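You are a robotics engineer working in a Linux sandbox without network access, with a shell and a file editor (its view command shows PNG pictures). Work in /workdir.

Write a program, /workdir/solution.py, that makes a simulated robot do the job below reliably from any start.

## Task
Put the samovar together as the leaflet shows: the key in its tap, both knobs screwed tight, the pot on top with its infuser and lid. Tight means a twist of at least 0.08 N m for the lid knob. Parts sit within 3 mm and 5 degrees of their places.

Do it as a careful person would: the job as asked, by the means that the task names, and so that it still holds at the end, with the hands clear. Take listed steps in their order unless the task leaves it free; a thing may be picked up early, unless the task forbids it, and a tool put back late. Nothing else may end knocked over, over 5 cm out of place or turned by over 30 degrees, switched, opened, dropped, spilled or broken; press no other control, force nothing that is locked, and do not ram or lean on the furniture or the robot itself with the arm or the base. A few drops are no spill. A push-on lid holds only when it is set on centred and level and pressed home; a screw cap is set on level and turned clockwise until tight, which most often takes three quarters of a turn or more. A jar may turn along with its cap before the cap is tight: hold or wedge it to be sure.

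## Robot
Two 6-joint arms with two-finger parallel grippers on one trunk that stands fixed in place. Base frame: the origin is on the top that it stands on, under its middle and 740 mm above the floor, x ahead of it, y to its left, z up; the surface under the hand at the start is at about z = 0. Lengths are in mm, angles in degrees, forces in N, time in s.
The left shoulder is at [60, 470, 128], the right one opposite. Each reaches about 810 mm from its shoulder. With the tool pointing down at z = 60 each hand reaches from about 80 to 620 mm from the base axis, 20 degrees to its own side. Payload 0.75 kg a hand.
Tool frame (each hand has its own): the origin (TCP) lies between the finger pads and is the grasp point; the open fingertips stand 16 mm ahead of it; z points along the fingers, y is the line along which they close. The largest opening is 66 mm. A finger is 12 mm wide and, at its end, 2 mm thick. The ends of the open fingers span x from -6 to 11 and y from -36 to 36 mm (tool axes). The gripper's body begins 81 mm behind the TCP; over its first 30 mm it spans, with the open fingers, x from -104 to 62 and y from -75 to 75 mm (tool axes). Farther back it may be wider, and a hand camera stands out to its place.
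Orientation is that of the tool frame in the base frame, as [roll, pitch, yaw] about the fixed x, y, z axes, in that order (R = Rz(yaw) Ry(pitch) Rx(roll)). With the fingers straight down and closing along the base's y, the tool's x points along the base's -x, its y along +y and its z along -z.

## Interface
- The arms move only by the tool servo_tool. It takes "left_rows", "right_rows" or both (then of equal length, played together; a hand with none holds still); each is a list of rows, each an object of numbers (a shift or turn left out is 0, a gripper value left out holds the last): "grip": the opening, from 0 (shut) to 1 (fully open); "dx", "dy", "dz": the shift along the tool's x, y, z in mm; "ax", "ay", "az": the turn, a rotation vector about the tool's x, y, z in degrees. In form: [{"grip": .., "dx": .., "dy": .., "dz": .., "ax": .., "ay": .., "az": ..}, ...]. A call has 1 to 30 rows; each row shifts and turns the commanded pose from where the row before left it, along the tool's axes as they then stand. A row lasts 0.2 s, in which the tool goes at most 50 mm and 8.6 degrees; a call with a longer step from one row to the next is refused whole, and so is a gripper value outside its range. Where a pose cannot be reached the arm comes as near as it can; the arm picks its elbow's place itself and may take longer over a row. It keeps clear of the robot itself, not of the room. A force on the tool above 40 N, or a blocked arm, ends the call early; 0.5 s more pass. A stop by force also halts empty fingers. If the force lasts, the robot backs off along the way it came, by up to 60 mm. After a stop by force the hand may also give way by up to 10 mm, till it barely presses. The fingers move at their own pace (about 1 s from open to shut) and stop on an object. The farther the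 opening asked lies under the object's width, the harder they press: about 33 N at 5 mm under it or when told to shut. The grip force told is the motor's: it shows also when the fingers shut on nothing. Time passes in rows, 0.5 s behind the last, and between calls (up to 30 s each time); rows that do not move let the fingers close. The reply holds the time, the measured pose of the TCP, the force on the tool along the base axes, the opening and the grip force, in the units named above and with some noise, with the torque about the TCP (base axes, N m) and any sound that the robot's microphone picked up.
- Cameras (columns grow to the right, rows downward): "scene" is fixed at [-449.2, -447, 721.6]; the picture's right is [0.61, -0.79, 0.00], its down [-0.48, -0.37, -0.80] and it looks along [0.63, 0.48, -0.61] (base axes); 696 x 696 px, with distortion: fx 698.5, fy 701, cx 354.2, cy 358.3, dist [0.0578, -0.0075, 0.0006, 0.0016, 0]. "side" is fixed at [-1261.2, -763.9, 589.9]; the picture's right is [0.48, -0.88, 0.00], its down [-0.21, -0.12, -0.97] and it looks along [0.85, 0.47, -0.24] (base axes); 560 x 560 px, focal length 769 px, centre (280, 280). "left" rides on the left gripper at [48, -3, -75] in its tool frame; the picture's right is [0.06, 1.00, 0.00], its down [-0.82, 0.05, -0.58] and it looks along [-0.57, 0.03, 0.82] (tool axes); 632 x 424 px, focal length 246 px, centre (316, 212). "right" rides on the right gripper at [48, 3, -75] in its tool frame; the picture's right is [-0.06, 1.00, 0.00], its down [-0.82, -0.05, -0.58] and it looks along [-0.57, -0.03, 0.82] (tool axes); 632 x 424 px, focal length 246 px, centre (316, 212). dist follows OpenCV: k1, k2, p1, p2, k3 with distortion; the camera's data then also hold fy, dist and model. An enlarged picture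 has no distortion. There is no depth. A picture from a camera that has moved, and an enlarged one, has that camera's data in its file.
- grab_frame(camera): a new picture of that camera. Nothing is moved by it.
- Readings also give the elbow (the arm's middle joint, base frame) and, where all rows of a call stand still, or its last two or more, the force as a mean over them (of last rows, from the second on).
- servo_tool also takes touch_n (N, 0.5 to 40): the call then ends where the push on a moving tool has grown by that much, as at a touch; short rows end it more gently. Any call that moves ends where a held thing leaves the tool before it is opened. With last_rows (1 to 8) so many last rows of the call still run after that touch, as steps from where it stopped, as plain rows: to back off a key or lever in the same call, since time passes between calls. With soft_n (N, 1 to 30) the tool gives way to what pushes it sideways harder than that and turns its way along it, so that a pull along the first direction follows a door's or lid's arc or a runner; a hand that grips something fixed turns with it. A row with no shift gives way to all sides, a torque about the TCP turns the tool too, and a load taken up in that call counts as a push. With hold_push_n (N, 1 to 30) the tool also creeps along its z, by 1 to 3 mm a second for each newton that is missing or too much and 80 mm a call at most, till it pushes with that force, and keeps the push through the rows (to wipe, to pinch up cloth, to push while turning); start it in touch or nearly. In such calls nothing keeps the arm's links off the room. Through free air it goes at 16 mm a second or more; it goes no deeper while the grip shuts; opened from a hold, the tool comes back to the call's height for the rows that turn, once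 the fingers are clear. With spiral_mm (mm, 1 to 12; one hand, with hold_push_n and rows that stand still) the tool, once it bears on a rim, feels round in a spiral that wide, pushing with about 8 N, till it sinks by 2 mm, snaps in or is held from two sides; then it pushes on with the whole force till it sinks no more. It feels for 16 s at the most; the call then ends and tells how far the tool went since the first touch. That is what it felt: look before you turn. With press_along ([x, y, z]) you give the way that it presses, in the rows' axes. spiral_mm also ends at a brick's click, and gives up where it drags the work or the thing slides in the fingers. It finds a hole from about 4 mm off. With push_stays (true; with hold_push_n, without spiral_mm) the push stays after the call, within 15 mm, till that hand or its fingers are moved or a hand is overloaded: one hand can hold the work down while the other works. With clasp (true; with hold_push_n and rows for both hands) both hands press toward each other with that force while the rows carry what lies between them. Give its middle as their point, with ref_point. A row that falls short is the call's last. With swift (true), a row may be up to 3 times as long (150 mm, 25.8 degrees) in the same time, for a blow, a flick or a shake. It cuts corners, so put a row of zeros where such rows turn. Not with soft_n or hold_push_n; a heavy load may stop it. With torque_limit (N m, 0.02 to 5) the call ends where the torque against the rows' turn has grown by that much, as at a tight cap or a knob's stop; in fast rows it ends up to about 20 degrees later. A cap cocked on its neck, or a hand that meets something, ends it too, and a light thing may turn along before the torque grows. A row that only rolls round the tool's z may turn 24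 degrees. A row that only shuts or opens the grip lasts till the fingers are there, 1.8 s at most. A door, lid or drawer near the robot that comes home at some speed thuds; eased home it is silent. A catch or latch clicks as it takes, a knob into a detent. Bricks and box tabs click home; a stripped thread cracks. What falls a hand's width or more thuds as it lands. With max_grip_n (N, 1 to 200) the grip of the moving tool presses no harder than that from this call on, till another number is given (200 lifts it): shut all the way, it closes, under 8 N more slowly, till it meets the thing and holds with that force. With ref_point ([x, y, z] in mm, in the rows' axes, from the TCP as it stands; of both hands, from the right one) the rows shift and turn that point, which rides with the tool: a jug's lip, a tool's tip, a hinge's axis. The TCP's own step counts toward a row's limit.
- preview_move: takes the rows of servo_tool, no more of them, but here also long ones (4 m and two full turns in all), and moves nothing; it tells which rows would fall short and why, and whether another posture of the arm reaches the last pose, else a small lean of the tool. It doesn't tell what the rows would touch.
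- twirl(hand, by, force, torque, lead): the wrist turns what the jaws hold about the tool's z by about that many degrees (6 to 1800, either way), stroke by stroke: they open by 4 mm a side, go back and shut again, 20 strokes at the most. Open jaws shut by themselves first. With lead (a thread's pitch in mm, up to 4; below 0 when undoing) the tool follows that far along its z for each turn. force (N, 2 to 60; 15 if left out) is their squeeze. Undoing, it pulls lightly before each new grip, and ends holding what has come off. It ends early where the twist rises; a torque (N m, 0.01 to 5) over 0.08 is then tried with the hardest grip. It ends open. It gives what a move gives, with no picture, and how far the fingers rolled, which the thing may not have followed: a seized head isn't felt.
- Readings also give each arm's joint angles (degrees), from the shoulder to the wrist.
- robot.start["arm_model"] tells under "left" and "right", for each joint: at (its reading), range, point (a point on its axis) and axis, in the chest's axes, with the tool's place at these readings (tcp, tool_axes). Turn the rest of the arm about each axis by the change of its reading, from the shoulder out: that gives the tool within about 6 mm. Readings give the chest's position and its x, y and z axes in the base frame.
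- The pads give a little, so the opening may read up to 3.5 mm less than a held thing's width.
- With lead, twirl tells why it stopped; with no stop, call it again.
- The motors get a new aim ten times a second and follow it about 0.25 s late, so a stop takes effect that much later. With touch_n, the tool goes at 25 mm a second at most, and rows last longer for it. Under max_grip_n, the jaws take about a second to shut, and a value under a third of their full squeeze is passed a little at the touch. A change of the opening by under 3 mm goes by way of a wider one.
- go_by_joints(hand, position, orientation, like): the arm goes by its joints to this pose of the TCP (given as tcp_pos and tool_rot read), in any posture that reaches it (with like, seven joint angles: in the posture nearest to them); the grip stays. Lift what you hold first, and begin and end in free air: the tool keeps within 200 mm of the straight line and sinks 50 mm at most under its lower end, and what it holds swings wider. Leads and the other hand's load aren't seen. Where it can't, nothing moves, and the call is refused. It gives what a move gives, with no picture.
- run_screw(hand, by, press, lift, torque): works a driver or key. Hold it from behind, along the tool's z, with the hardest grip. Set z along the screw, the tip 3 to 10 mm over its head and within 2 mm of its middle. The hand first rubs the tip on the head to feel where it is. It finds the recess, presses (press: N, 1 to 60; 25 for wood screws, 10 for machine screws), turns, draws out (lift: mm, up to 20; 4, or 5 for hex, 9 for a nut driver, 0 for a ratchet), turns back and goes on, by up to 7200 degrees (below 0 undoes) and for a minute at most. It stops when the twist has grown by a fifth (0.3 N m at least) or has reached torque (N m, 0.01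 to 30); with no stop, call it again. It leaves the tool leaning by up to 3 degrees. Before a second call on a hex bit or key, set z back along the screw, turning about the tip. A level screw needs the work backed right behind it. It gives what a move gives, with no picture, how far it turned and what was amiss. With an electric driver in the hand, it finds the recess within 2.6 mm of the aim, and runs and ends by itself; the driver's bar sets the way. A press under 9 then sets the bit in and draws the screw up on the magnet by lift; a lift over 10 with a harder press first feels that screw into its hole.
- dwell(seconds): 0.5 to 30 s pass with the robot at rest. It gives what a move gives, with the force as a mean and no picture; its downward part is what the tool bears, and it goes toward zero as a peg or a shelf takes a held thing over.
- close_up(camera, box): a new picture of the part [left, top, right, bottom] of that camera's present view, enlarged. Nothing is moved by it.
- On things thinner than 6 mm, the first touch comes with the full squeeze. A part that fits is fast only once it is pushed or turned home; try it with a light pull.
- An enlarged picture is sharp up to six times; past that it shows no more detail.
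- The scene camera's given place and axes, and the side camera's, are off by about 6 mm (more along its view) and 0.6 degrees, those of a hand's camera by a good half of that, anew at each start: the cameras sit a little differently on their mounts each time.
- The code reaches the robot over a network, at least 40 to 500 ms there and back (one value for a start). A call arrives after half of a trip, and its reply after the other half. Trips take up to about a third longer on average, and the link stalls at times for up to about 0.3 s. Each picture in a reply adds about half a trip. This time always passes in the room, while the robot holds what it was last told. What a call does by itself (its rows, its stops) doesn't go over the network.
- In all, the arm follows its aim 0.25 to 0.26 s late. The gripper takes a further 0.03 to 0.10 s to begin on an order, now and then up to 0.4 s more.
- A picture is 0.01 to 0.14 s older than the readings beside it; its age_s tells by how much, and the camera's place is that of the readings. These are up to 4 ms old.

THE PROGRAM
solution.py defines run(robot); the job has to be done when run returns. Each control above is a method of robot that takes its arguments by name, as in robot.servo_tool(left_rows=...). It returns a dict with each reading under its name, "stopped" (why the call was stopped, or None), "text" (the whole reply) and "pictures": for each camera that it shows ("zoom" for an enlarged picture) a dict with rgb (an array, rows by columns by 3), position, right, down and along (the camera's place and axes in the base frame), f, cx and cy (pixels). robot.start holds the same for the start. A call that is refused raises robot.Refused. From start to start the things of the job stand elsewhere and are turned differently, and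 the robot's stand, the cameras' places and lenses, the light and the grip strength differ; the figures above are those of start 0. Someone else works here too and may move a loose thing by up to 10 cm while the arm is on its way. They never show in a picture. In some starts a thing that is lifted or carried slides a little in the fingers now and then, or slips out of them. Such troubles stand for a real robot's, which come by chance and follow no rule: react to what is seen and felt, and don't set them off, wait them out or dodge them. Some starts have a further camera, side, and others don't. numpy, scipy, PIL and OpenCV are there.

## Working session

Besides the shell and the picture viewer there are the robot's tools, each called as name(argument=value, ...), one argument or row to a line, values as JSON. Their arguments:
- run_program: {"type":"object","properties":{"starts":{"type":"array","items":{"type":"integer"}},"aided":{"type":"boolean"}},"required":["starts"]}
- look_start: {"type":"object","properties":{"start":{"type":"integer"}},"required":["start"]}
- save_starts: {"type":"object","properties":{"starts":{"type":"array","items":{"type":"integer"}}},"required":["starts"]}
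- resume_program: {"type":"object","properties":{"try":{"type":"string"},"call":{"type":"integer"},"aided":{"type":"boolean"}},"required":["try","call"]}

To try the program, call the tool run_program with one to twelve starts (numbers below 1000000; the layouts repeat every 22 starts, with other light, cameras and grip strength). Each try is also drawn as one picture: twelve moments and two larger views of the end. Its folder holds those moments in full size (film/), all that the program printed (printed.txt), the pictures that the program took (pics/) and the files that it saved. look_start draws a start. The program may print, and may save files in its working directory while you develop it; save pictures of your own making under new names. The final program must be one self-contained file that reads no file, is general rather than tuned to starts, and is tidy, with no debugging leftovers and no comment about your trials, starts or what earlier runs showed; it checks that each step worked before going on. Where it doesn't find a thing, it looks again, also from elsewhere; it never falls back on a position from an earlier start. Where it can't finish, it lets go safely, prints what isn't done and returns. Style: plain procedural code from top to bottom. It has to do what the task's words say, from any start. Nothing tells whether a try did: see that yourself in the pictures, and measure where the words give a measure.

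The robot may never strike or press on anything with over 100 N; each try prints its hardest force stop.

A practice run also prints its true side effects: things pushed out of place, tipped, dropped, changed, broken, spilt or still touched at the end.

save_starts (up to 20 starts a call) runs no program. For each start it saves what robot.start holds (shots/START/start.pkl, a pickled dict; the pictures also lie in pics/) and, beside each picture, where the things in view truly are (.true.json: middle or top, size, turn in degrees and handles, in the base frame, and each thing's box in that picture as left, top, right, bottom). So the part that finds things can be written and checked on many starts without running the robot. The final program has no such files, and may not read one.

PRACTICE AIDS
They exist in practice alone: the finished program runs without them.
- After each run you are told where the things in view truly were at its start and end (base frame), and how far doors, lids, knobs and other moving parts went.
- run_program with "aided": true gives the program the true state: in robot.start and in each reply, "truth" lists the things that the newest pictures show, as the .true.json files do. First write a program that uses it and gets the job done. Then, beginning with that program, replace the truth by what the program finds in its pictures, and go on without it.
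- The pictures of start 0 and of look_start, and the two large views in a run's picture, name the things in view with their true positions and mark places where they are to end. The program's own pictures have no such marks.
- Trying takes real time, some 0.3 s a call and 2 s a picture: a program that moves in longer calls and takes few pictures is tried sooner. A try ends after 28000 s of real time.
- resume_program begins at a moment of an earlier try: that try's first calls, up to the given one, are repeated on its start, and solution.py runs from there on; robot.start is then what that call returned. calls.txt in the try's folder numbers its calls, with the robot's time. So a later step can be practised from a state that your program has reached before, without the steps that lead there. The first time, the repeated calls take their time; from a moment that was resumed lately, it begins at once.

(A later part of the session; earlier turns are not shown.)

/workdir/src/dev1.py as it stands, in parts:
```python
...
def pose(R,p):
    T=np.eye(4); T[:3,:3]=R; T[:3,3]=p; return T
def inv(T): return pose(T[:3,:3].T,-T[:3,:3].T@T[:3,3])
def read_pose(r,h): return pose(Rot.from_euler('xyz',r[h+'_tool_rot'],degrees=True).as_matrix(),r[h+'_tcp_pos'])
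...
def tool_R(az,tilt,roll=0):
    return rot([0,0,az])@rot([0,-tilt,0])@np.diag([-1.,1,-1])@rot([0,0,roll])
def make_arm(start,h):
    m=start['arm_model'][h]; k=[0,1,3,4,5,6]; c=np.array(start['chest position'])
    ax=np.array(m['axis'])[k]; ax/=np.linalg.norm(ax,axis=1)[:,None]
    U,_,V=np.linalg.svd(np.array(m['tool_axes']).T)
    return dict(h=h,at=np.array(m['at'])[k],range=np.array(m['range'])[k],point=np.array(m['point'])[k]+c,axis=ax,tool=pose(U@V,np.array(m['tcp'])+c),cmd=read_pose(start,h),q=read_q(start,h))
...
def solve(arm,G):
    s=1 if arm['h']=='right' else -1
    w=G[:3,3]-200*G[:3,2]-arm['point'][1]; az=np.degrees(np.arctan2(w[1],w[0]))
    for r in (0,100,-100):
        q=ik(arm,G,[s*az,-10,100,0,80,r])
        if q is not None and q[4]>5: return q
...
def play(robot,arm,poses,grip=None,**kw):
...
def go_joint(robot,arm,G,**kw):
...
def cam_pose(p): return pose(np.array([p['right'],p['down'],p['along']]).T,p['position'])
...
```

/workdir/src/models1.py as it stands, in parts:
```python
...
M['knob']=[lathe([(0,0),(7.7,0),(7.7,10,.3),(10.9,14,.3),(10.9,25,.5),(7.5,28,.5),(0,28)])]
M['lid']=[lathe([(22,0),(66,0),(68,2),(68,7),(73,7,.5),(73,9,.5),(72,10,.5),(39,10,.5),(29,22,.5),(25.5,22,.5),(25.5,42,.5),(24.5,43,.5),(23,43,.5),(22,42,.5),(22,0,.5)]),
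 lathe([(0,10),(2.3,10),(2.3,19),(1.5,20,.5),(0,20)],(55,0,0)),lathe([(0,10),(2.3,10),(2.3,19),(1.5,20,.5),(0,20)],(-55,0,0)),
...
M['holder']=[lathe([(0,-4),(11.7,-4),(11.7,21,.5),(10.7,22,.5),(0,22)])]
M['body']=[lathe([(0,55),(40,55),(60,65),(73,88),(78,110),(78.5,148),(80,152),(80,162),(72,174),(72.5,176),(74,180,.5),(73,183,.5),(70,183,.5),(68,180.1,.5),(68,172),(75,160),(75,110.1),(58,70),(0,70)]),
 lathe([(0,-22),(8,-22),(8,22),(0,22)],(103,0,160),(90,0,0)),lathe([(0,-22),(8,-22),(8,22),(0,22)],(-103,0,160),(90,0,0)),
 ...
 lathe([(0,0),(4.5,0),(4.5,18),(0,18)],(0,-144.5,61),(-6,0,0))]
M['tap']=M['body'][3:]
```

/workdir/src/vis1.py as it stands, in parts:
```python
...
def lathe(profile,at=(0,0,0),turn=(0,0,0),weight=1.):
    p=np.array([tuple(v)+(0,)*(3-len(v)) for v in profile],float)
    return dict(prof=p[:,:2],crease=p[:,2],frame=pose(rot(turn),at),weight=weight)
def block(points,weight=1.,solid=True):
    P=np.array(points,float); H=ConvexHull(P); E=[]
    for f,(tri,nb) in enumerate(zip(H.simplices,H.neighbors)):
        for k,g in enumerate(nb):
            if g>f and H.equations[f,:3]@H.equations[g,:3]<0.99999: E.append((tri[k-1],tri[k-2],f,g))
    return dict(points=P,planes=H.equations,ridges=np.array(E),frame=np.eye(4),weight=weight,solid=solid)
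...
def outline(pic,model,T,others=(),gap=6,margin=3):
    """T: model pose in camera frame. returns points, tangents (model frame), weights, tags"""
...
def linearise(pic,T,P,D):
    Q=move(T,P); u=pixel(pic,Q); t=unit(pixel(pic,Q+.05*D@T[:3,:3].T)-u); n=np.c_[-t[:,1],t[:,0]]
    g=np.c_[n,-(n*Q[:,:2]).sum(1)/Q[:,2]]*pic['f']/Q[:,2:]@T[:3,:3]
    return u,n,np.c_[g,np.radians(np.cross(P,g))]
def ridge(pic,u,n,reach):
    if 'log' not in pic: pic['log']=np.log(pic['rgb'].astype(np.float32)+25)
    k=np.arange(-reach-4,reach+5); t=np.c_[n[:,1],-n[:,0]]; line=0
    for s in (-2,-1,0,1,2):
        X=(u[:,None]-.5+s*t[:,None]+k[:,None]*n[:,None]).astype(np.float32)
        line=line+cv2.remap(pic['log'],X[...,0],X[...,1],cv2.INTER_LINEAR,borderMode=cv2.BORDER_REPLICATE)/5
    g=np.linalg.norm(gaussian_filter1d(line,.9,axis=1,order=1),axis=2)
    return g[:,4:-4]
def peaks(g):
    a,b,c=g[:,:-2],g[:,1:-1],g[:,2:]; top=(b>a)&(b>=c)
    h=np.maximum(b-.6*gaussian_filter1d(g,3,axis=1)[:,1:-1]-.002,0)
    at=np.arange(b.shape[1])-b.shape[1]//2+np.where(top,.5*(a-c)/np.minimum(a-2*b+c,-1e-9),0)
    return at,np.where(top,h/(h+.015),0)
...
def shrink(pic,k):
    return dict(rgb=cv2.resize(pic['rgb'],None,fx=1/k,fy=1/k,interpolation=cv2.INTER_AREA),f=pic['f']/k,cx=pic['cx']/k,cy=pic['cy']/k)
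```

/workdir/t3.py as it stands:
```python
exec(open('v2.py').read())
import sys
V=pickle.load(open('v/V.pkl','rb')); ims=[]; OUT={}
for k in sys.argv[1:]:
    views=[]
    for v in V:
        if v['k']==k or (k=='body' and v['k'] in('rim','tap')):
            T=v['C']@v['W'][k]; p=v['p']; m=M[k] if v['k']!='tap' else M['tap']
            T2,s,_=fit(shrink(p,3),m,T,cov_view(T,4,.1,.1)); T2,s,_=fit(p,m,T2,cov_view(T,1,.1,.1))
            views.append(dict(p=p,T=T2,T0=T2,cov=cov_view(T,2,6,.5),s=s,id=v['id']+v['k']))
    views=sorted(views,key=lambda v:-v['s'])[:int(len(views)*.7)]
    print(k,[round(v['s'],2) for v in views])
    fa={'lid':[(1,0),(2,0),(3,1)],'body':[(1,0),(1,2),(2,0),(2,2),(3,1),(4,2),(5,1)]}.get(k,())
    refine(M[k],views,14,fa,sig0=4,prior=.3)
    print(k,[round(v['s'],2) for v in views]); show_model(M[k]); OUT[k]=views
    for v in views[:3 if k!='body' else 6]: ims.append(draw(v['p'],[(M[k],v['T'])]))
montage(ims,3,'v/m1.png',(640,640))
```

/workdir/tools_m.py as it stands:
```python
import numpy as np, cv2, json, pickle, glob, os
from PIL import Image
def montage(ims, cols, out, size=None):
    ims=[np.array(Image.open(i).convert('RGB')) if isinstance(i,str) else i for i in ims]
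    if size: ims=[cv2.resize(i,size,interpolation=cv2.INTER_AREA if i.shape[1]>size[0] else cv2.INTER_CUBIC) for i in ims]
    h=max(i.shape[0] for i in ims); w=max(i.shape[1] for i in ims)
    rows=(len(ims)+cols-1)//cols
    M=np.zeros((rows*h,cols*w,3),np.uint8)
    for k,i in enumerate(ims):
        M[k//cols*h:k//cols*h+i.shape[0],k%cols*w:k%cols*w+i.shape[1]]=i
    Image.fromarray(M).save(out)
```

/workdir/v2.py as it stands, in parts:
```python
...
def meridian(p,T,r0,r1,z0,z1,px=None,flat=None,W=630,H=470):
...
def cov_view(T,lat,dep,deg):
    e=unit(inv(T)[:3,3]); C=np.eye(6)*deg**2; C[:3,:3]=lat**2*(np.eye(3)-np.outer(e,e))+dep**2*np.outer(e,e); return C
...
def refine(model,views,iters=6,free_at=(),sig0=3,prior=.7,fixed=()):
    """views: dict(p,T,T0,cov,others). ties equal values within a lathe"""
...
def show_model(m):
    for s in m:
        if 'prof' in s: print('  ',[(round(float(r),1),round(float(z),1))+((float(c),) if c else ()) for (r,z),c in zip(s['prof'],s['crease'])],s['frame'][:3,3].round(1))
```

View /workdir/v/m1.png

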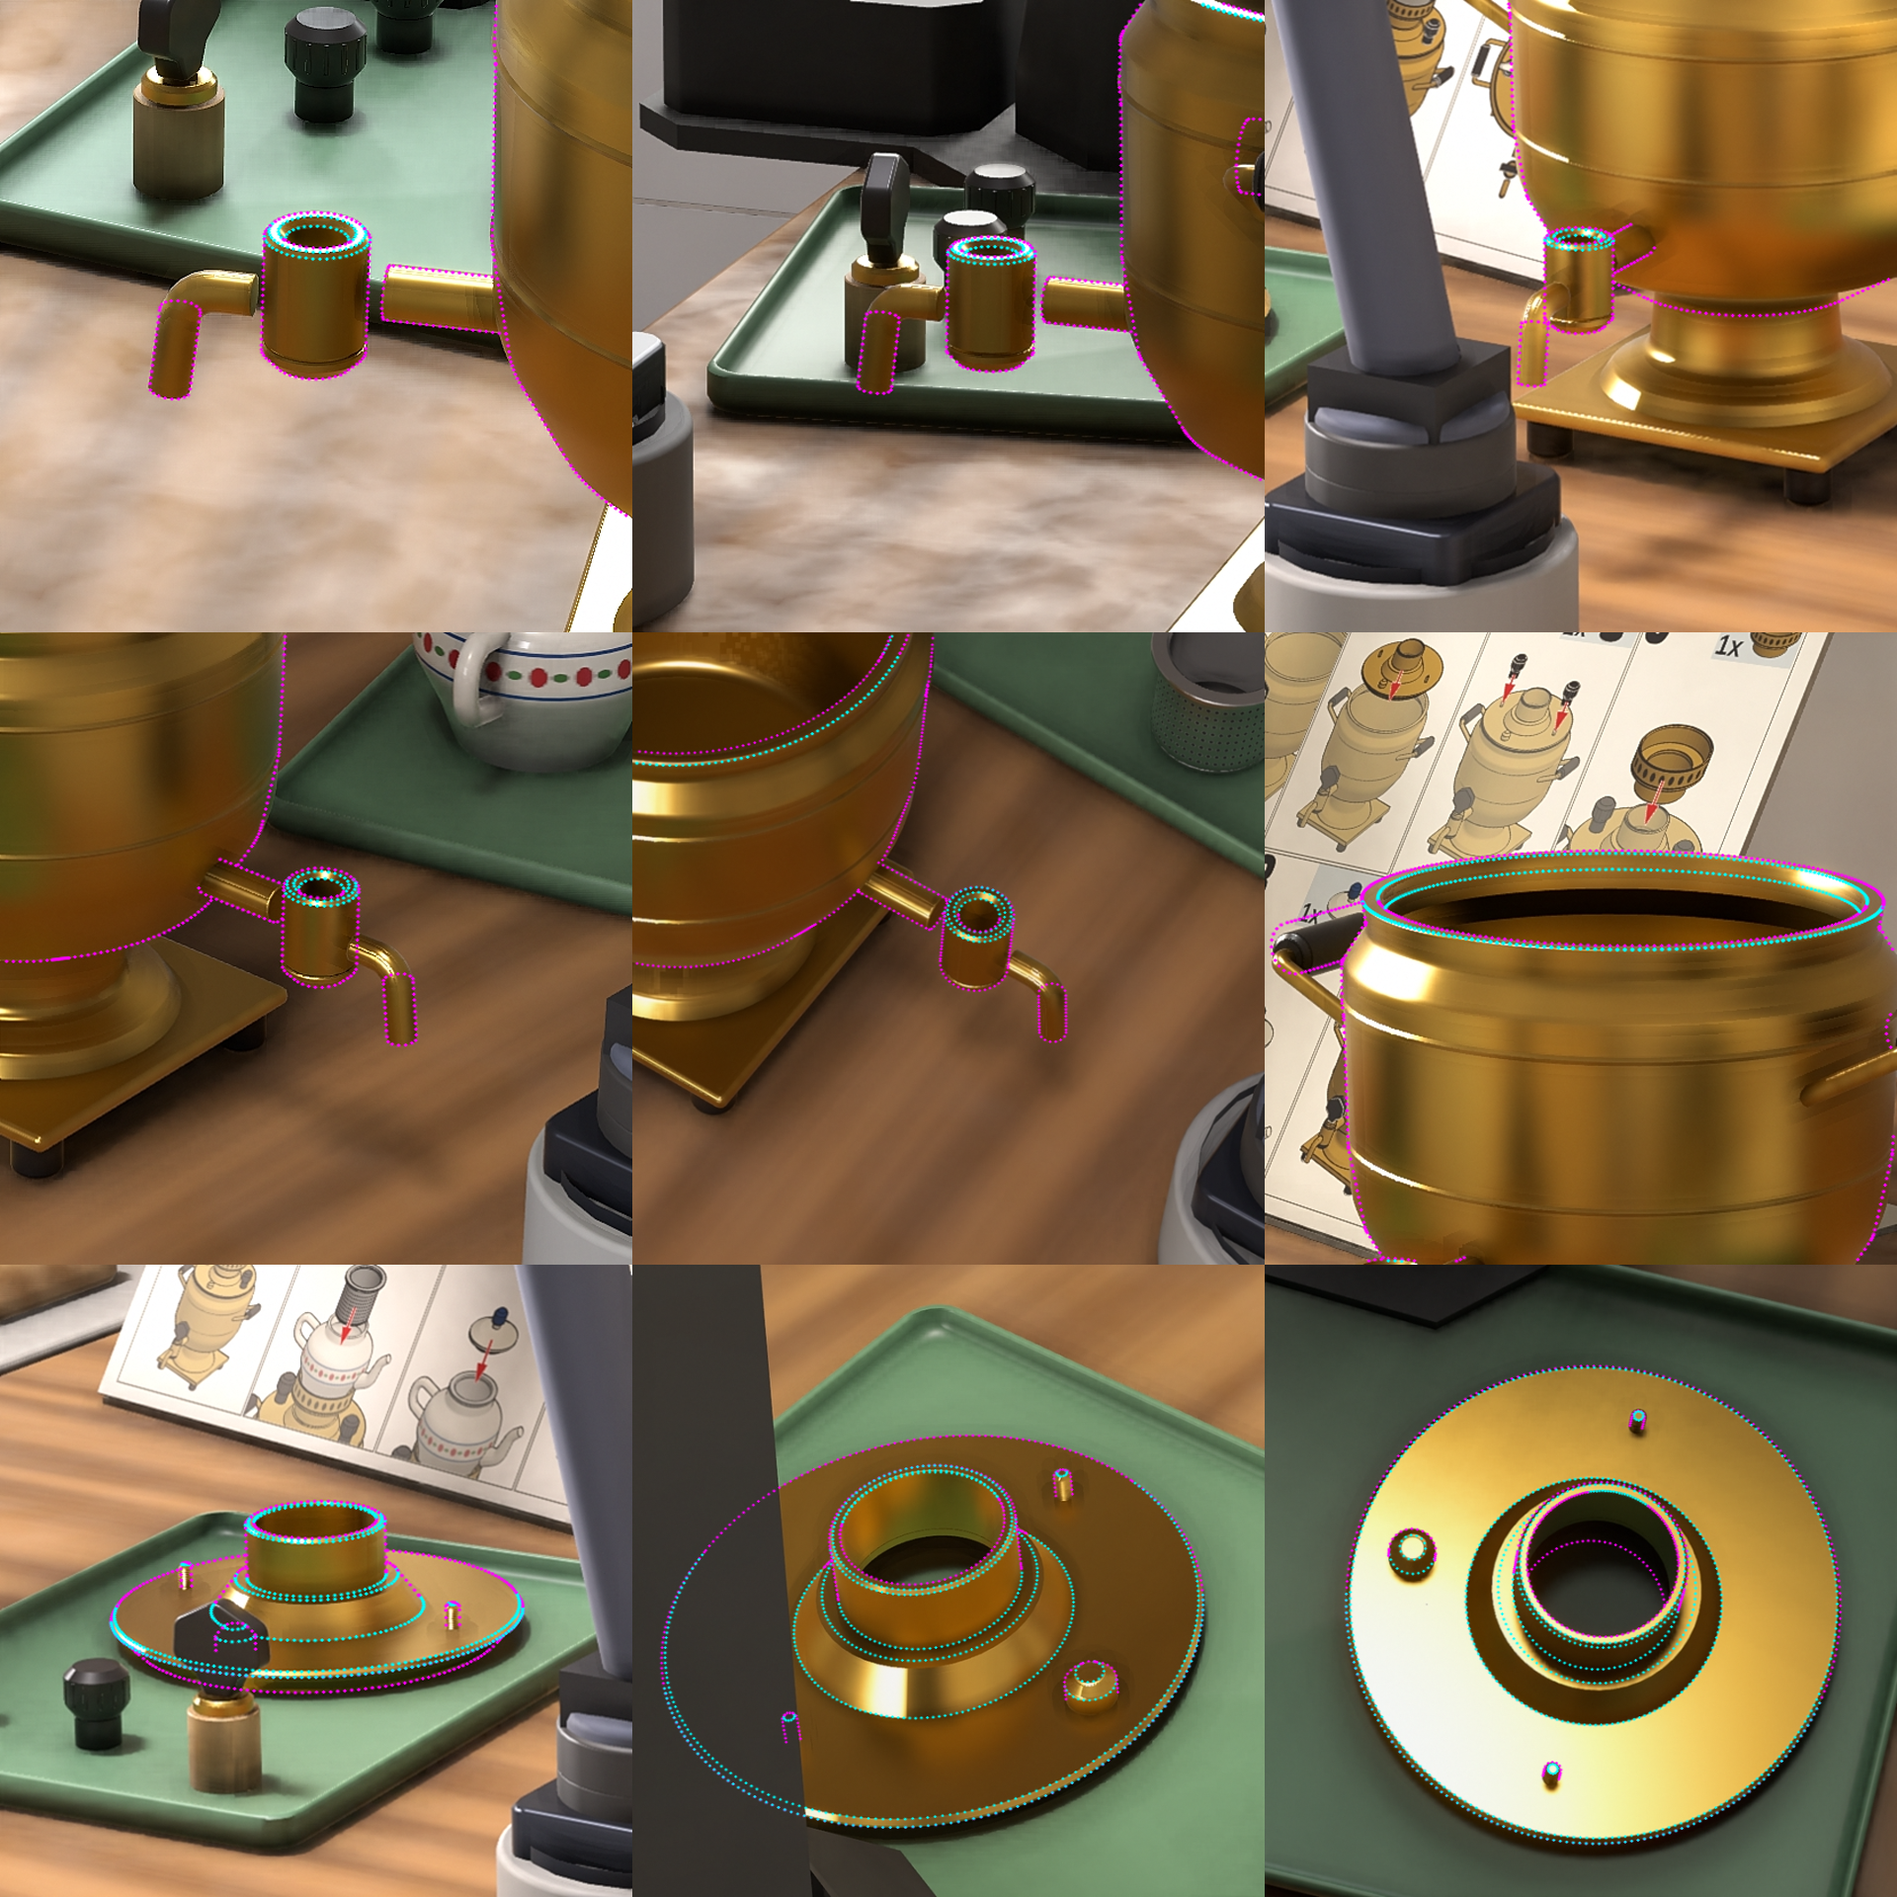

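```bash
cd /workdir; python3 - <<'E'
s=open('src/models1.py').read()
a=s.index("M['lid']"); b=s.index("BL=")
s=s[:a]+"""M['lid']=[lathe([(22.1,0),(65.5,0),(67.5,2.4),(67.5,7.5),(73.5,7.5,.3),(73.5,9,.5),(72.4,10.2,.5),(38,10.2,.5),(29,22.2,.5),(25,22.2,.5),(25,42.2,.5),(24,43.2,.5),(22,43.2,.5),(22,10,.3),(22.1,0)]),
 lathe([(0,10),(2.2,10),(2.2,18.7),(1.4,19.5,.5),(0,19.5)],(55.7,0,0)),lathe([(0,10),(2.2,10),(2.2,18.7),(1.4,19.5,.5),(0,19.5)],(-55.7,0,0)),
 lathe([(0,10),(6.9,10,.5),(6.9,16.3,.5),(3.8,19.7,.5),(0,19.7)],(0,-55.7,0))]
"""+s[b:]
a=s.index("M['body']"); b=s.index("M['tap']")
s=s[:a]+"""M['body']=[lathe([(0,56),(39,56),(63.3,69),(73.8,86.5),(78.2,109.5),(79.3,148),(79.7,152),(79.7,162.7),(72.5,174.2),(72.5,176),(73.8,181.9,.3),(73.2,182.6,.3),(69.3,182.6,.5),(67.8,178.4),(67.8,171.5,.5),(74.8,160),(74.8,110.1),(58,70),(0,70)]),
 lathe([(0,-22),(6,-22),(8,-20),(8,20),(6,22),(0,22)],(103,0,153),(90,0,0)),lathe([(0,-22),(6,-22),(8,-20),(8,20),(6,22),(0,22)],(-103,0,153),(90,0,0)),
 lathe([(0,-30),(8,-30),(11,-27),(11,-1.2,.5),(10,0,.5),(8,0,.5),(6.5,-1.6,.5),(5.8,-22),(0,-22)],(0,-115.4,101)),
 lathe([(0,74),(5.7,74),(5.7,100.4),(0,100.4)],(0,0,89),(90,0,0)),
 lathe([(0,0),(4.3,0),(4.3,18),(0,18)],(0,-146,61),(-6,0,0))]
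"""+s[b:]
open('src/models1.py','w').write(s)
s=open('t3.py').read().replace("[round(v['s'],2) for v in views]","np.array([v['s'] for v in views])").replace("views[:3 if k!='body' else 6]","views[:2]").replace("3,'v/m1.png',(640,640)","4,'v/m1.png',(450,450)")
open('t3.py','w').write(s)
E
python3 t3.py pot cap crown infuser knob body
```

```text
pot [0.46 0.43 0.42 0.41 0.41 0.41 0.4  0.4 ]
pot [0.57 0.55 0.65 0.56 0.47 0.6  0.67 0.54]
   [(0.0, 0.2), (28.7, 0.2), (29.7, 2.7), (44.0, 34.7), (44.9, 47.3), (42.2, 58.1), (27.3, 71.0, 0.5), (27.3, 79.9, 0.3), (27.2, 79.8, 0.3), (24.2, 79.8, 0.3), (24.1, 79.9, 0.5), (24.1, 67.5), (39.9, 49.9), (25.0, 4.0), (0.0, 4.0)] [0. 0. 0.]
cap [0.68 0.66 0.63 0.62 0.58 0.56 0.53 0.53]
cap [0.77 0.82 0.77 0.78 0.81 0.73 0.76 0.6 ]
   [(0.0, 0.3), (19.1, 0.3), (19.1, 6.3), (27.5, 6.3, 0.5), (27.5, 8.7, 0.5), (18.0, 12.0), (4.2, 15.5, 0.3), (4.2, 18.0), (4.7, 18.0), (7.3, 21.9), (7.3, 30.0, 0.5), (4.6, 32.4, 0.5), (0.0, 32.4)] [0. 0. 0.]
crown [0.46 0.41 0.4  0.4  0.38 0.38 0.36 0.35]
crown [0.65 0.59 0.68 0.52 0.64 0.74 0.56 0.56]
   [(25.6, 0.2), (28.5, 0.2, 0.5), (28.5, 18.8), (39.1, 18.8), (40.9, 22.1, 0.5), (40.9, 38.7, 0.5), (39.1, 39.7, 0.5), (39.1, 39.7, 0.5), (37.8, 38.7, 0.5), (37.8, 22.6), (25.6, 22.6, 0.5), (25.6, 0.2, 0.5)] [0. 0. 0.]
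infuser [0.61 0.58 0.57 0.56 0.56 0.56 0.48 0.48]
infuser [0.7  0.62 0.69 0.7  0.71 0.66 0.63 0.72]
   [(0.0, -0.9), (20.5, -0.9), (23.0, 2.1), (23.0, 43.5), (27.2, 43.5), (27.2, 44.0, 0.5), (21.9, 44.0, 0.5), (20.7, 42.9, 0.5), (20.7, 2.6, 0.3), (0.0, 2.6)] [0. 0. 0.]
knob [0.66 0.6  0.6  0.58 0.58 0.57 0.54 0.47]
knob [0.75 0.8  0.8  0.82 0.75 0.76 0.69 0.65]
   [(0.0, -0.2), (7.8, -0.2), (7.8, 10.5, 0.3), (11.0, 14.7, 0.3), (11.0, 24.5, 0.5), (8.0, 27.6, 0.5), (0.0, 27.6)] [0. 0. 0.]
body [0.69 0.68 0.68 0.66 0.66 0.65 0.65 0.62 0.61 0.6  0.59 0.59 0.58 0.56 0.56 0.56 0.55 0.55 0.52 0.52 0.5  0.5  0.5  0.5  0.49]
body [0.63 0.71 0.67 0.68 0.73 0.66 0.75 0.63 0.69 0.64 0.59 0.65 0.6  0.68 0.63 0.67 0.64 0.61 0.65 0.62 0.59 0.59 0.56 0.71 0.54]
   [(0.0, 54.5), (38.1, 54.5), (64.0, 69.4), (73.9, 86.4), (78.3, 109.0), (79.3, 147.8), (79.7, 151.6), (79.7, 162.4), (73.0, 173.8), (73.0, 176.1), (73.9, 181.7, 0.3), (73.7, 181.9, 0.3), (69.2, 181.9, 0.5), (67.7, 179.9), (67.7, 171.2, 0.5), (74.7, 159.9), (74.7, 110.1), (58.0, 70.0), (0.0, 70.0)] [0. 0. 0.]
   [(0.0, -21.3), (5.9, -21.3), (7.1, -19.9), (7.1, 19.9), (5.9, 22.1), (0.0, 22.1)] [102.9   0.  154.3]
   [(0.0, -21.0), (5.1, -21.0), (8.0, -18.6), (8.0, 18.5), (5.1, 22.2), (0.0, 22.2)] [-103.7    0.   154. ]
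   [(0.0, -29.9), (8.0, -29.9), (10.9, -27.1), (10.9, -1.2, 0.5), (10.0, -0.1, 0.5), (8.0, -0.1, 0.5), (6.5, -1.6, 0.5), (5.2, -22.0), (0.0, -22.0)] [   0.  -115.5  101. ]
   [(0.0, 74.4), (5.7, 74.4), (5.7, 100.5), (0.0, 100.5)] [ 0.  0. 89.]
   [(0.0, -0.1), (4.2, -0.1), (4.2, 18.8), (0.0, 18.8)] [   0.  -146.1   61. ]
```

View /workdir/v/m1.png

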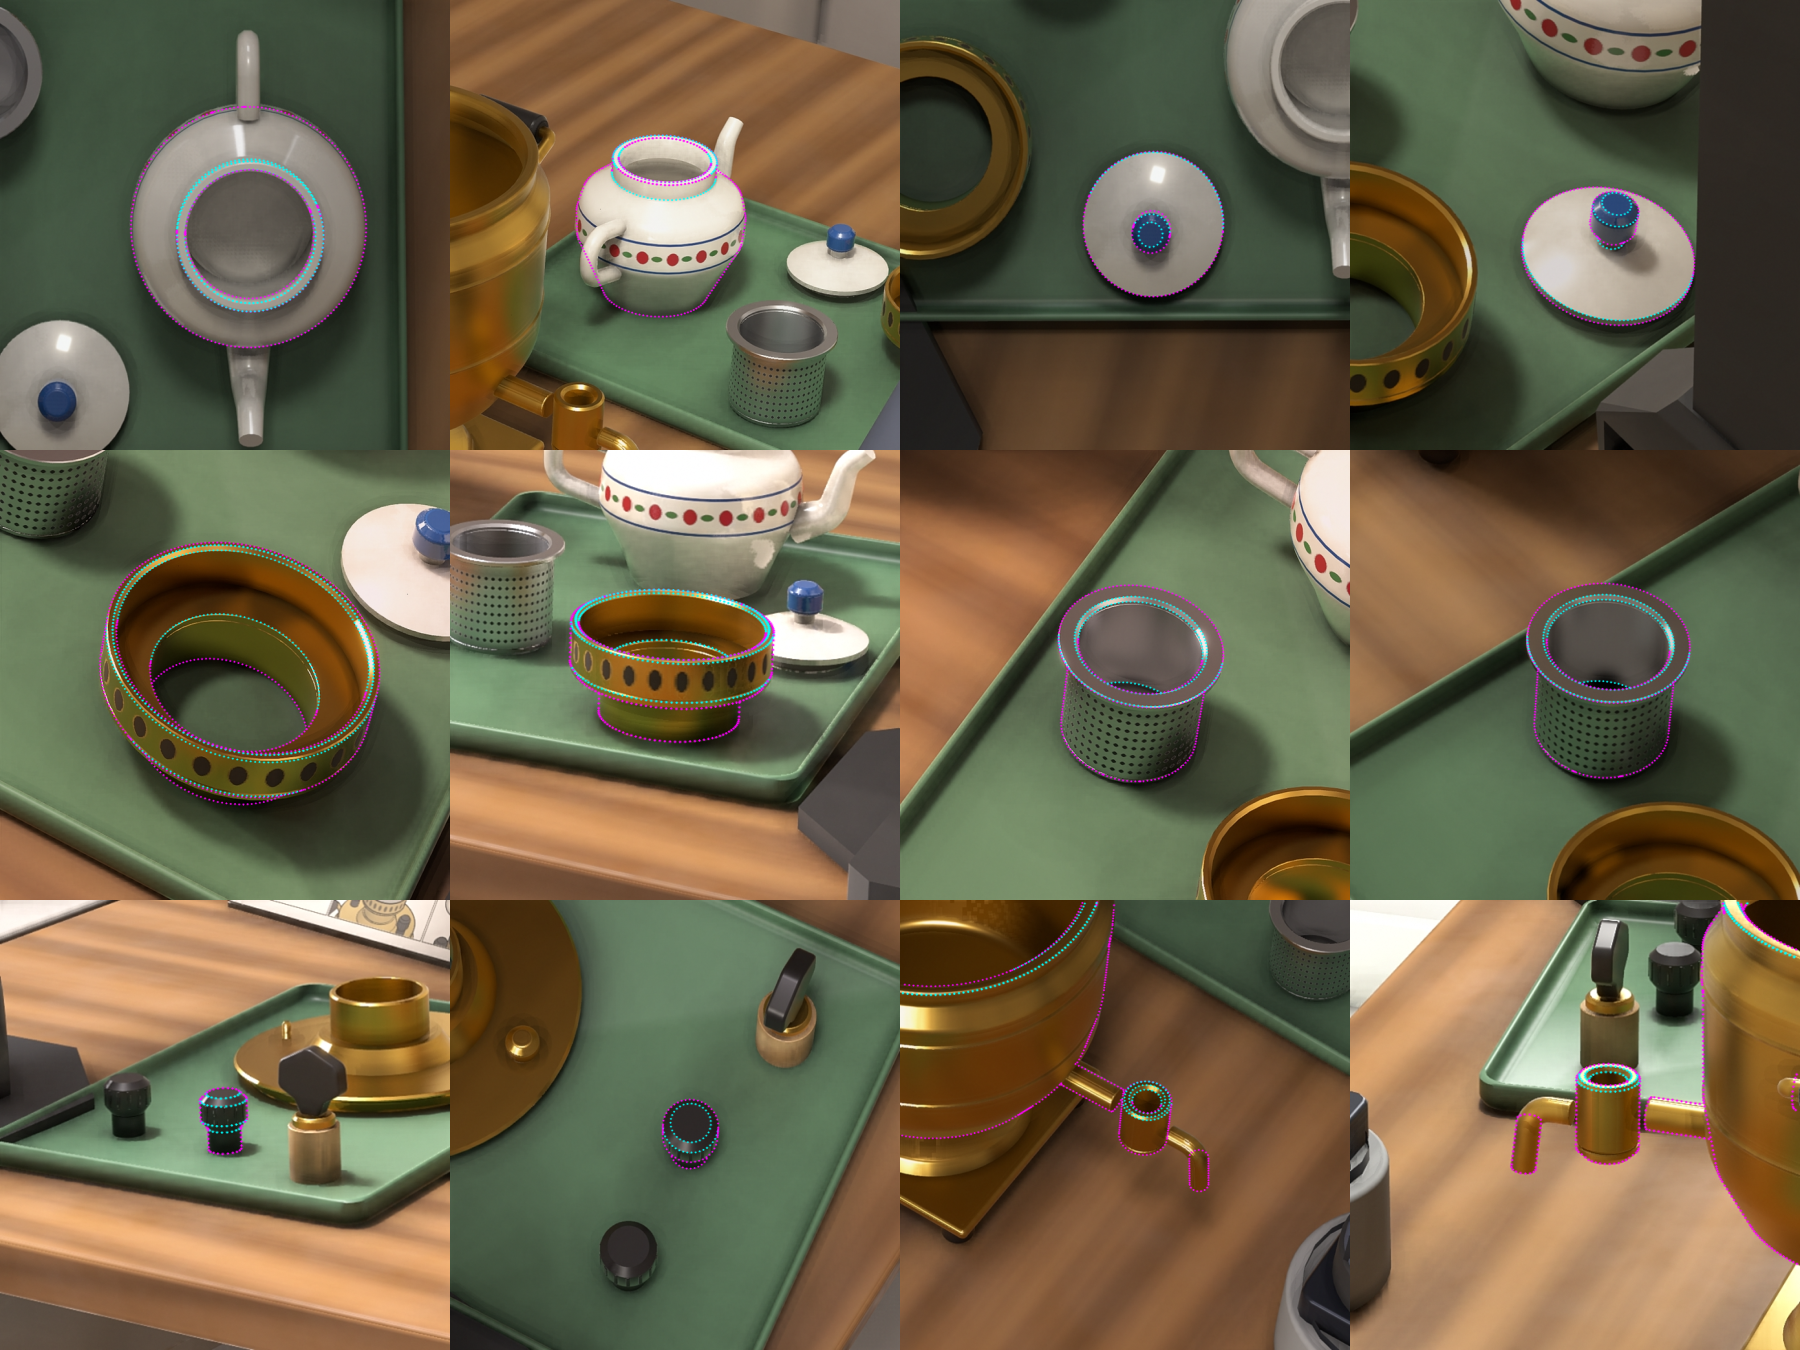

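```bash
cd /workdir; cat > t4.py <<'E'
exec(open('v2.py').read())
ims=[]
for i in (22,37):
    s=pickle.load(open(f'shots/{i}/start.pkl','rb')); p=s['pictures']['left']; T=inv(cam_pose(p))@read_pose(s,'left')
    if i==22: print(inv(T))
    for y in (33.1,-33.1):
        ims.append(meridian(p,T@pose(np.diag([1,-1,-1.]),[0,y,0]),-50,40,-25,65,flat=(1,0,0),W=450,H=450))
V=pickle.load(open('v/V.pkl','rb')); G={(v['id'],v['k']):v for v in V}
M['pot']=[lathe([(0,0),(28.5,0),(29.7,2.7),(44,34.7),(44.9,47.3),(42.2,58.1),(27.3,71,.5),(27.3,79.9,.3),(24.1,79.9,.5),(24.1,67.5),(40,50),(25,4),(0,4)])]
for i in ('0sc','0si','3si','23si'):
    v=G[i,'pot']; T=v['C']@v['W']['pot']; T2,s,_=fit(shrink(v['p'],3),M['pot'],T,cov_view(T,4,.1,.1)); T2,s,_=fit(v['p'],M['pot'],T2,cov_view(T,1,.1,.1)); print(s,(inv(T)@T2)[:3,3])
    ims.append(meridian(v['p'],T2,-80,90,0,100,flat=(1,0,0),W=450,H=450))
montage(ims,4,'v/m1.png')
E
python3 t4.py
```

```text
[[  0.06  -0.82  -0.57  48.69]
 [  1.     0.05   0.03  -3.15]
 [  0.    -0.58   0.82 -74.26]
 [  0.     0.     0.     1.  ]]
0.5257648052265247 [-2.61  0.51  0.58]
0.5431031244123242 [ 0.02 -0.01  0.1 ]
0.5809469786296981 [7.66 5.34 4.54]
0.4444260343811806 [ 2.03  0.6  -2.24]
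```

View /workdir/v/m1.png

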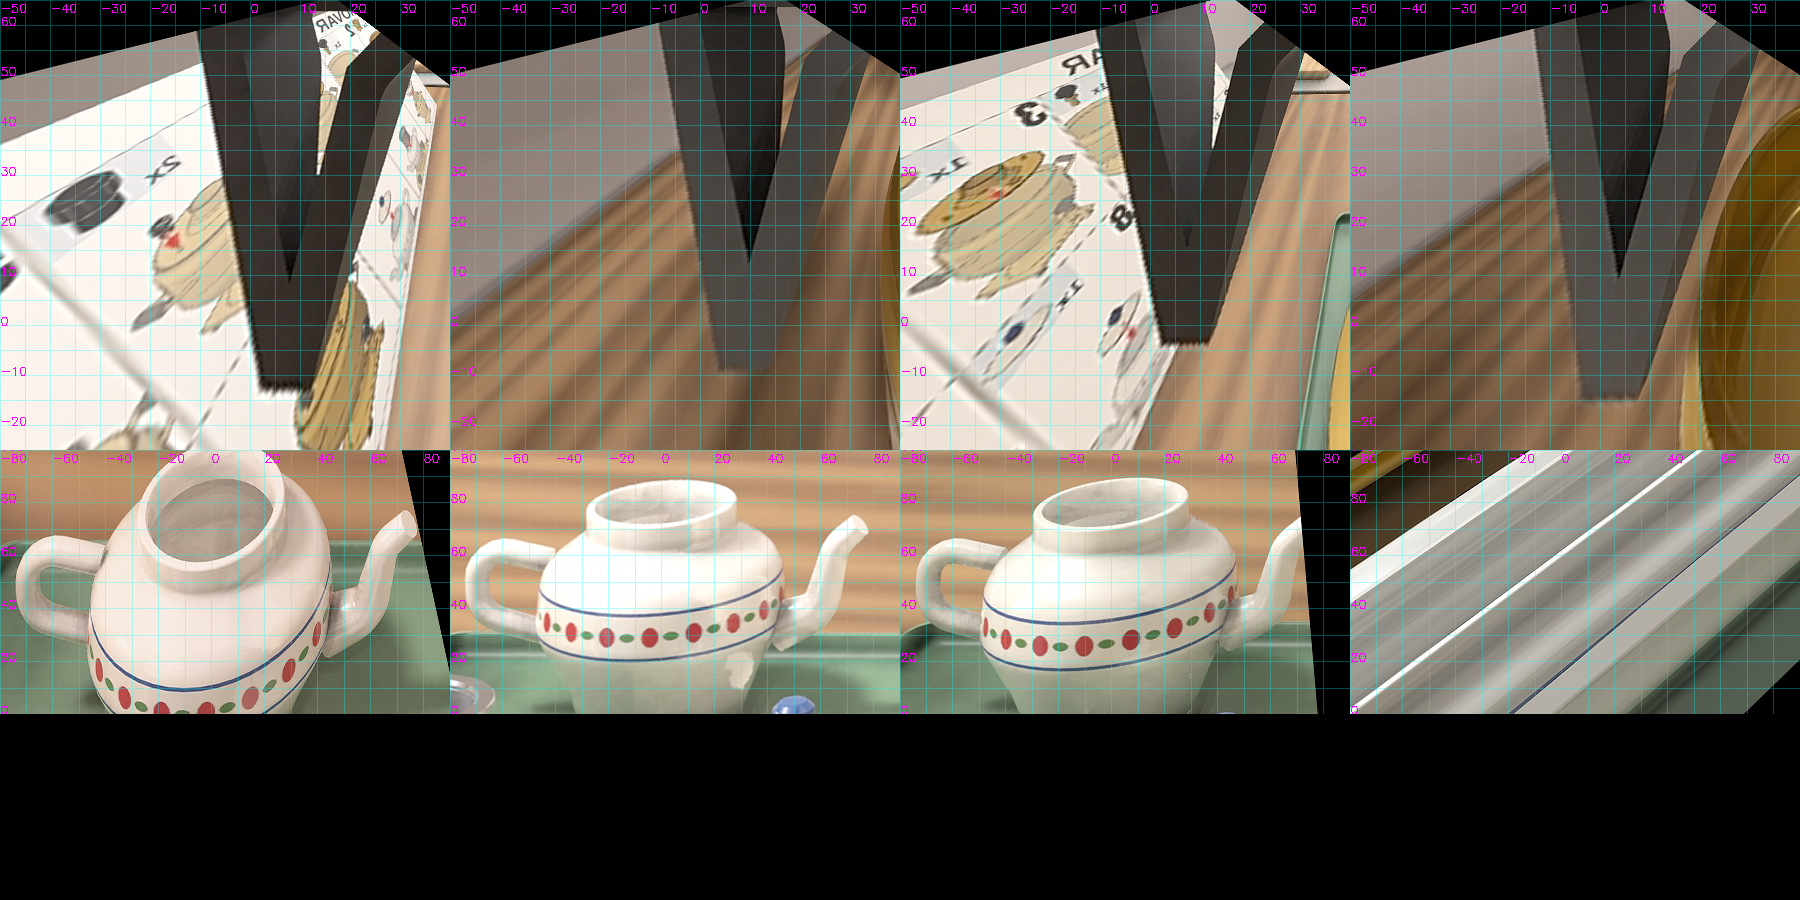

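```bash
cd /workdir; cat > src/models1.py <<'E'
def rounded_box(a,b,r,zs):
    return [(sx*(a-r+r*np.cos(t)),sy*(b-r+r*np.sin(t)),z) for sx in (1,-1) for sy in (1,-1) for t in np.radians([0,30,60,90]) for z in zs]
def tube(path):
    out=[]
    for (x0,z0,r0),(x1,z1,r1) in zip(path,path[1:]):
        out.append(lathe([(r0,0),(r1,np.hypot(x1-x0,z1-z0))],(x0,0,z0),(0,np.degrees(np.arctan2(x1-x0,z1-z0)),0)))
    return out
def blade(w,z1,z2,top,tw,t,nw,nz): return [block([(s*x,y,z) for x,z in [(nw,nz),(w,z1),(w,z2),(tw,top)] for s in (1,-1) for y in (-t,t)])]
M={}
M['tray']=[block(rounded_box(105,145,14,(1,12)),solid=False)]
POTB=[lathe([(0,0),(28.5,0),(29.7,2.7),(44,34.7),(44.9,47.3),(42.2,58.1),(27.3,71,.5),(27.3,79.9,.3),(24.1,79.9,.5),(24.1,67.5),(40,50),(25,4),(0,4)])]
SP=[(42,32,8),(56,41,7),(63,62,5.5),(71,71,4.5)]; HA=[(-40,58,4.3),(-60,62,4.3),(-69,55,4.3),(-69,42,4.3),(-61,35,4.3),(-44,31,4.3)]
M['pot']=POTB+tube(SP)+tube(HA)
M['cap']=[lathe([(0,0),(19,0),(19,6.5),(27.5,6.5,.5),(27.5,8.7,.5),(18,12),(4.2,15.5,.3),(4.2,18.5),(5,18.5),(7.3,21.5),(7.3,30,.5),(4.6,32.4,.5),(0,32.4)])]
M['crown']=[lathe([(25.7,0),(28.5,0,.5),(28.5,18.8),(39.1,18.8),(40.9,22.1,.5),(40.9,38.7,.5),(39.8,39.7,.5),(38.8,39.7,.5),(37.8,38.7,.5),(37.8,22.6),(25.7,22.6,.5),(25.7,0,.5)])]
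M['infuser']=[lathe([(0,0),(21,0),(23,2.5),(23,43.3),(27.2,43.3),(27.2,44.5,.5),(21.9,44.5,.5),(20.7,43.2,.5),(20.7,3,.3),(0,3)])]
M['knob']=[lathe([(0,0),(7.8,0),(7.8,10.7,.3),(11,14.9,.3),(11,24.7,.5),(8,27.8,.5),(0,27.8)])]
M['lid']=[lathe([(22.1,0),(65.5,0),(67.5,2.4),(67.5,7.5),(73.5,7.5,.3),(73.5,9,.5),(72.4,10.2,.5),(38,10.2,.5),(29,22.2,.5),(25,22.2,.5),(25,42.2,.5),(24,43.2,.5),(22,43.2,.5),(22,10,.3),(22.1,0)]),
 lathe([(0,10),(2.2,10),(2.2,18.7),(1.4,19.5,.5),(0,19.5)],(55.7,0,0)),lathe([(0,10),(2.2,10),(2.2,18.7),(1.4,19.5,.5),(0,19.5)],(-55.7,0,0)),
 lathe([(0,10),(6.9,10,.5),(6.9,16.3,.5),(3.8,19.7,.5),(0,19.7)],(0,-55.7,0))]
KEYL=[lathe([(0,0),(5,0),(6,22),(10,22,.5),(10,25,.5),(7,27,.5),(0,27)])]
BLADE=[16.7,39,50.5,59,1,4,8,34]
M['key']=blade(*BLADE)+KEYL
M['holder']=[lathe([(0,-4),(11.7,-4),(11.7,21,.5),(10.7,22,.5),(0,22)])]
GRIP=[(0,-21.7),(5.5,-21.7),(7.7,-19.3),(7.7,19.3),(5.5,21.7),(0,21.7)]
M['body']=[lathe([(0,55),(38,55),(64,69.4),(73.9,86.4),(78.3,109),(79.3,147.8),(79.7,151.6),(79.7,162.4),(73,173.8),(73,176.1),(73.8,181.9,.3),(69.2,182,.5),(67.7,179.9),(67.7,171.2,.5),(74.8,160),(74.8,110.1),(58,70),(0,70)]),
 lathe(GRIP,(103.3,0,154.1),(90,0,0)),lathe(GRIP,(-103.3,0,154.1),(90,0,0)),
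 lathe([(0,-30),(8,-30),(10.9,-27),(10.9,-1.2,.5),(10,0,.5),(8,0,.5),(6.5,-1.6,.5),(5.8,-22),(0,-22)],(0,-115.5,101)),
 lathe([(0,74),(5.7,74),(5.7,100.4),(0,100.4)],(0,0,89),(90,0,0)),
 lathe([(0,0),(4.3,0),(4.3,18),(0,18)],(0,-146,61),(-6,0,0))]
M['tap']=M['body'][3:]
E
cat >> v2.py <<'E'
def score(p,m,T,sig,others=()):
    P,D,w,_=outline(p,m,T,others,gap=4)
    if len(P)<5: return 0
    u,n,J=linearise(p,T,P,D); at,h=peaks(ridge(p,u,n,int(3*sig)+4))
    return (w*(h*np.exp(-.5*(at/sig)**2)).max(1)).sum()/w.sum()
def tune(x,build,views,steps=(1,.5,.25,.12),sigs=(3,2,1.2,1),refit=True,sweeps=2):
    x=np.array(x,float)
    for st,sig in zip(steps,sigs):
      for sw in range(sweeps):
        f=lambda x:np.mean([score(v['p'],build(x,v),v['T'],sig) for v in views]); best=f(x)
        for i in range(len(x)):
            for sg in (1,-1):
                ok=False
                for rep in range(4):
                    y=x.copy(); y[i]+=sg*st; s=f(y)
                    if s<=best: break
                    x,best,ok=y,s,True
                if ok: break
        if refit:
            for v in views: v['T'],v['s'],_=fit(v['p'],build(x,v),v['T'],v['cov'],rounds=2)
      print(st,round(best,3),x)
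    return x
E
cat > t5.py <<'E'
exec(open('v2.py').read())
V=pickle.load(open('v/V.pkl','rb'))
def get(k,m,n):
    views=[]
    for v in V:
        if v['k']==k:
            T=v['C']@v['W'][k]; p=v['p']
            T2,s,_=fit(shrink(p,3),m,T,cov_view(T,4,.1,.1)); T2,s,_=fit(p,m,T2,cov_view(T,1,.1,.1)); views.append(dict(p=p,T=T2,cov=cov_view(T,.5,.1,.1),s=s))
    return sorted(views,key=lambda v:-v['s'])[:n]
vs=get('key',M['key']+M['holder'],7); x=tune(BLADE,lambda x,v:blade(*x)+KEYL+M['holder'],vs,sweeps=1)
m=blade(*x)+KEYL+M['holder']
for v in vs: v['T0']=v['T']
refine(m,vs,8,prior=.3); show_model(m)
vs=get('pot',M['pot'],6)
tune(np.ravel(SP),lambda x,v:[dict(POTB[0],weight=0)]+tube(x.reshape(-1,3)),vs,refit=False,sweeps=1)
tune(np.ravel(HA),lambda x,v:[dict(POTB[0],weight=0)]+tube(x.reshape(-1,3)),vs,refit=False,sweeps=1)
E
python3 t5.py
cat src/dev1.py > solution.py; cat >> solution.py <<'E'
def run(robot):
    s=robot.start; A={h:make_arm(s,h) for h in ('left','right')}
    log=[]; fing=[]; rng=np.random.default_rng(1)
    def view(h,G):
        r=go_joint(robot,A[h],G)
        p=robot.grab_frame(camera=h)['pictures'][h]
        log.append(dict(h=h,r={k:v for k,v in r.items() if k not in('truth','pictures')},p=p,z=[],cmd=A[h]['cmd']))
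    go_joint(robot,A['right'],pose(tool_R(45,0),[250,-280,250]))
    for h,sg in (('left',1),('right',-1)):
        view(h,pose(tool_R(-sg*65,0),[150,sg*270,200]))
        for g in (1,.6,.3,0,1):
            r=play(robot,A[h],[A[h]['cmd']],grip=g); r=robot.dwell(seconds=.5)
            fing.append(dict(h=h,gap=r[h+'_finger_gap'],tool=read_pose(r,h),p=robot.close_up(camera=h,box=[150,100,482,323])['pictures']['zoom']))
        n=0
        while n<22:
            if n<14: P=np.array([rng.uniform(90,240),sg*rng.uniform(220,320),rng.uniform(150,220)]); t=rng.uniform(-35,15)
            else: P=np.array([rng.uniform(200,280),sg*rng.uniform(0,90),rng.uniform(250,320)]); t=rng.uniform(0,35)
            az=np.degrees(np.arctan2(P[1]-sg*470,P[0]-60))
            G=pose(tool_R(az+rng.uniform(-40,40),t,rng.uniform(-60,60)),P); q=solve(A[h],G)
            if q is None or q[2]<25 or q[4]<25 or q[2]>155: continue
            if n==14: go_joint(robot,A[h],pose(tool_R(-sg*65,10),[200,sg*200,270]))
            view(h,G); n+=1
        go_joint(robot,A[h],pose(tool_R(-sg*65,10),[200,sg*250,270]))
    pickle.dump((log,s['truth']),open('log.pkl','wb')); pickle.dump((fing,{k:s[k] for k in ('arm_model','chest position')}),open('fing.pkl','wb'))
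E
```

```text
1 0.806 [15.7 38.  50.5 59.   1.   4.   7.  33. ]
0.5 0.756 [15.7 38.5 50.5 58.5  1.5  4.   6.5 33. ]
0.25 0.66 [15.95 38.5  50.5  58.5   1.5   4.    6.25 32.75]
0.12 0.62 [15.83 38.5  50.62 58.5   1.5   4.    6.13 32.75]
   [(0.0, 0.0), (5.0, 0.0), (6.0, 22.0), (9.9, 22.0, 0.5), (9.9, 25.0, 0.5), (8.3, 26.6, 0.5), (0.0, 26.6)] [0. 0. 0.]
   [(0.0, -4.1), (11.9, -4.1), (11.9, 21.2, 0.5), (9.8, 21.8, 0.5), (0.0, 21.8)] [0. 0. 0.]
1 0.835 [43.  30.   9.  59.  42.   7.  64.  60.   5.5 71.  71.   4.5]
0.5 0.786 [41.  30.   9.  59.5 41.5  6.5 64.  60.   5.5 70.5 71.   4.5]
0.25 0.705 [40.75 30.    9.5  60.   41.75  6.5  63.25 59.5   5.5  70.75 70.75  4.5 ]
0.12 0.669 [40.63 30.12  9.5  60.12 41.75  6.5  63.25 59.5   5.5  70.63 70.75  4.5 ]
1 0.868 [-43.   58.    4.3 -61.   62.    4.3 -69.   56.    4.3 -69.   41.    4.3 -60.   35.    4.3 -43.   31.    4.3]
0.5 0.834 [-41.   58.    4.3 -61.   62.    4.3 -69.   56.    4.3 -69.   40.    4.3 -59.5  35.    4.3 -43.   31.    4.3]
0.25 0.761 [-40.75  58.     4.3  -60.75  62.     4.3  -68.75  56.     4.3  -68.75  40.     4.3  -59.75  35.25   4.55 -43.    30.75   4.3 ]
0.12 0.726 [-40.63  58.     4.3  -60.75  62.     4.3  -68.75  56.     4.3  -68.87  40.     4.3  -59.51  35.25   4.55 -42.52  30.63   4.42]
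```

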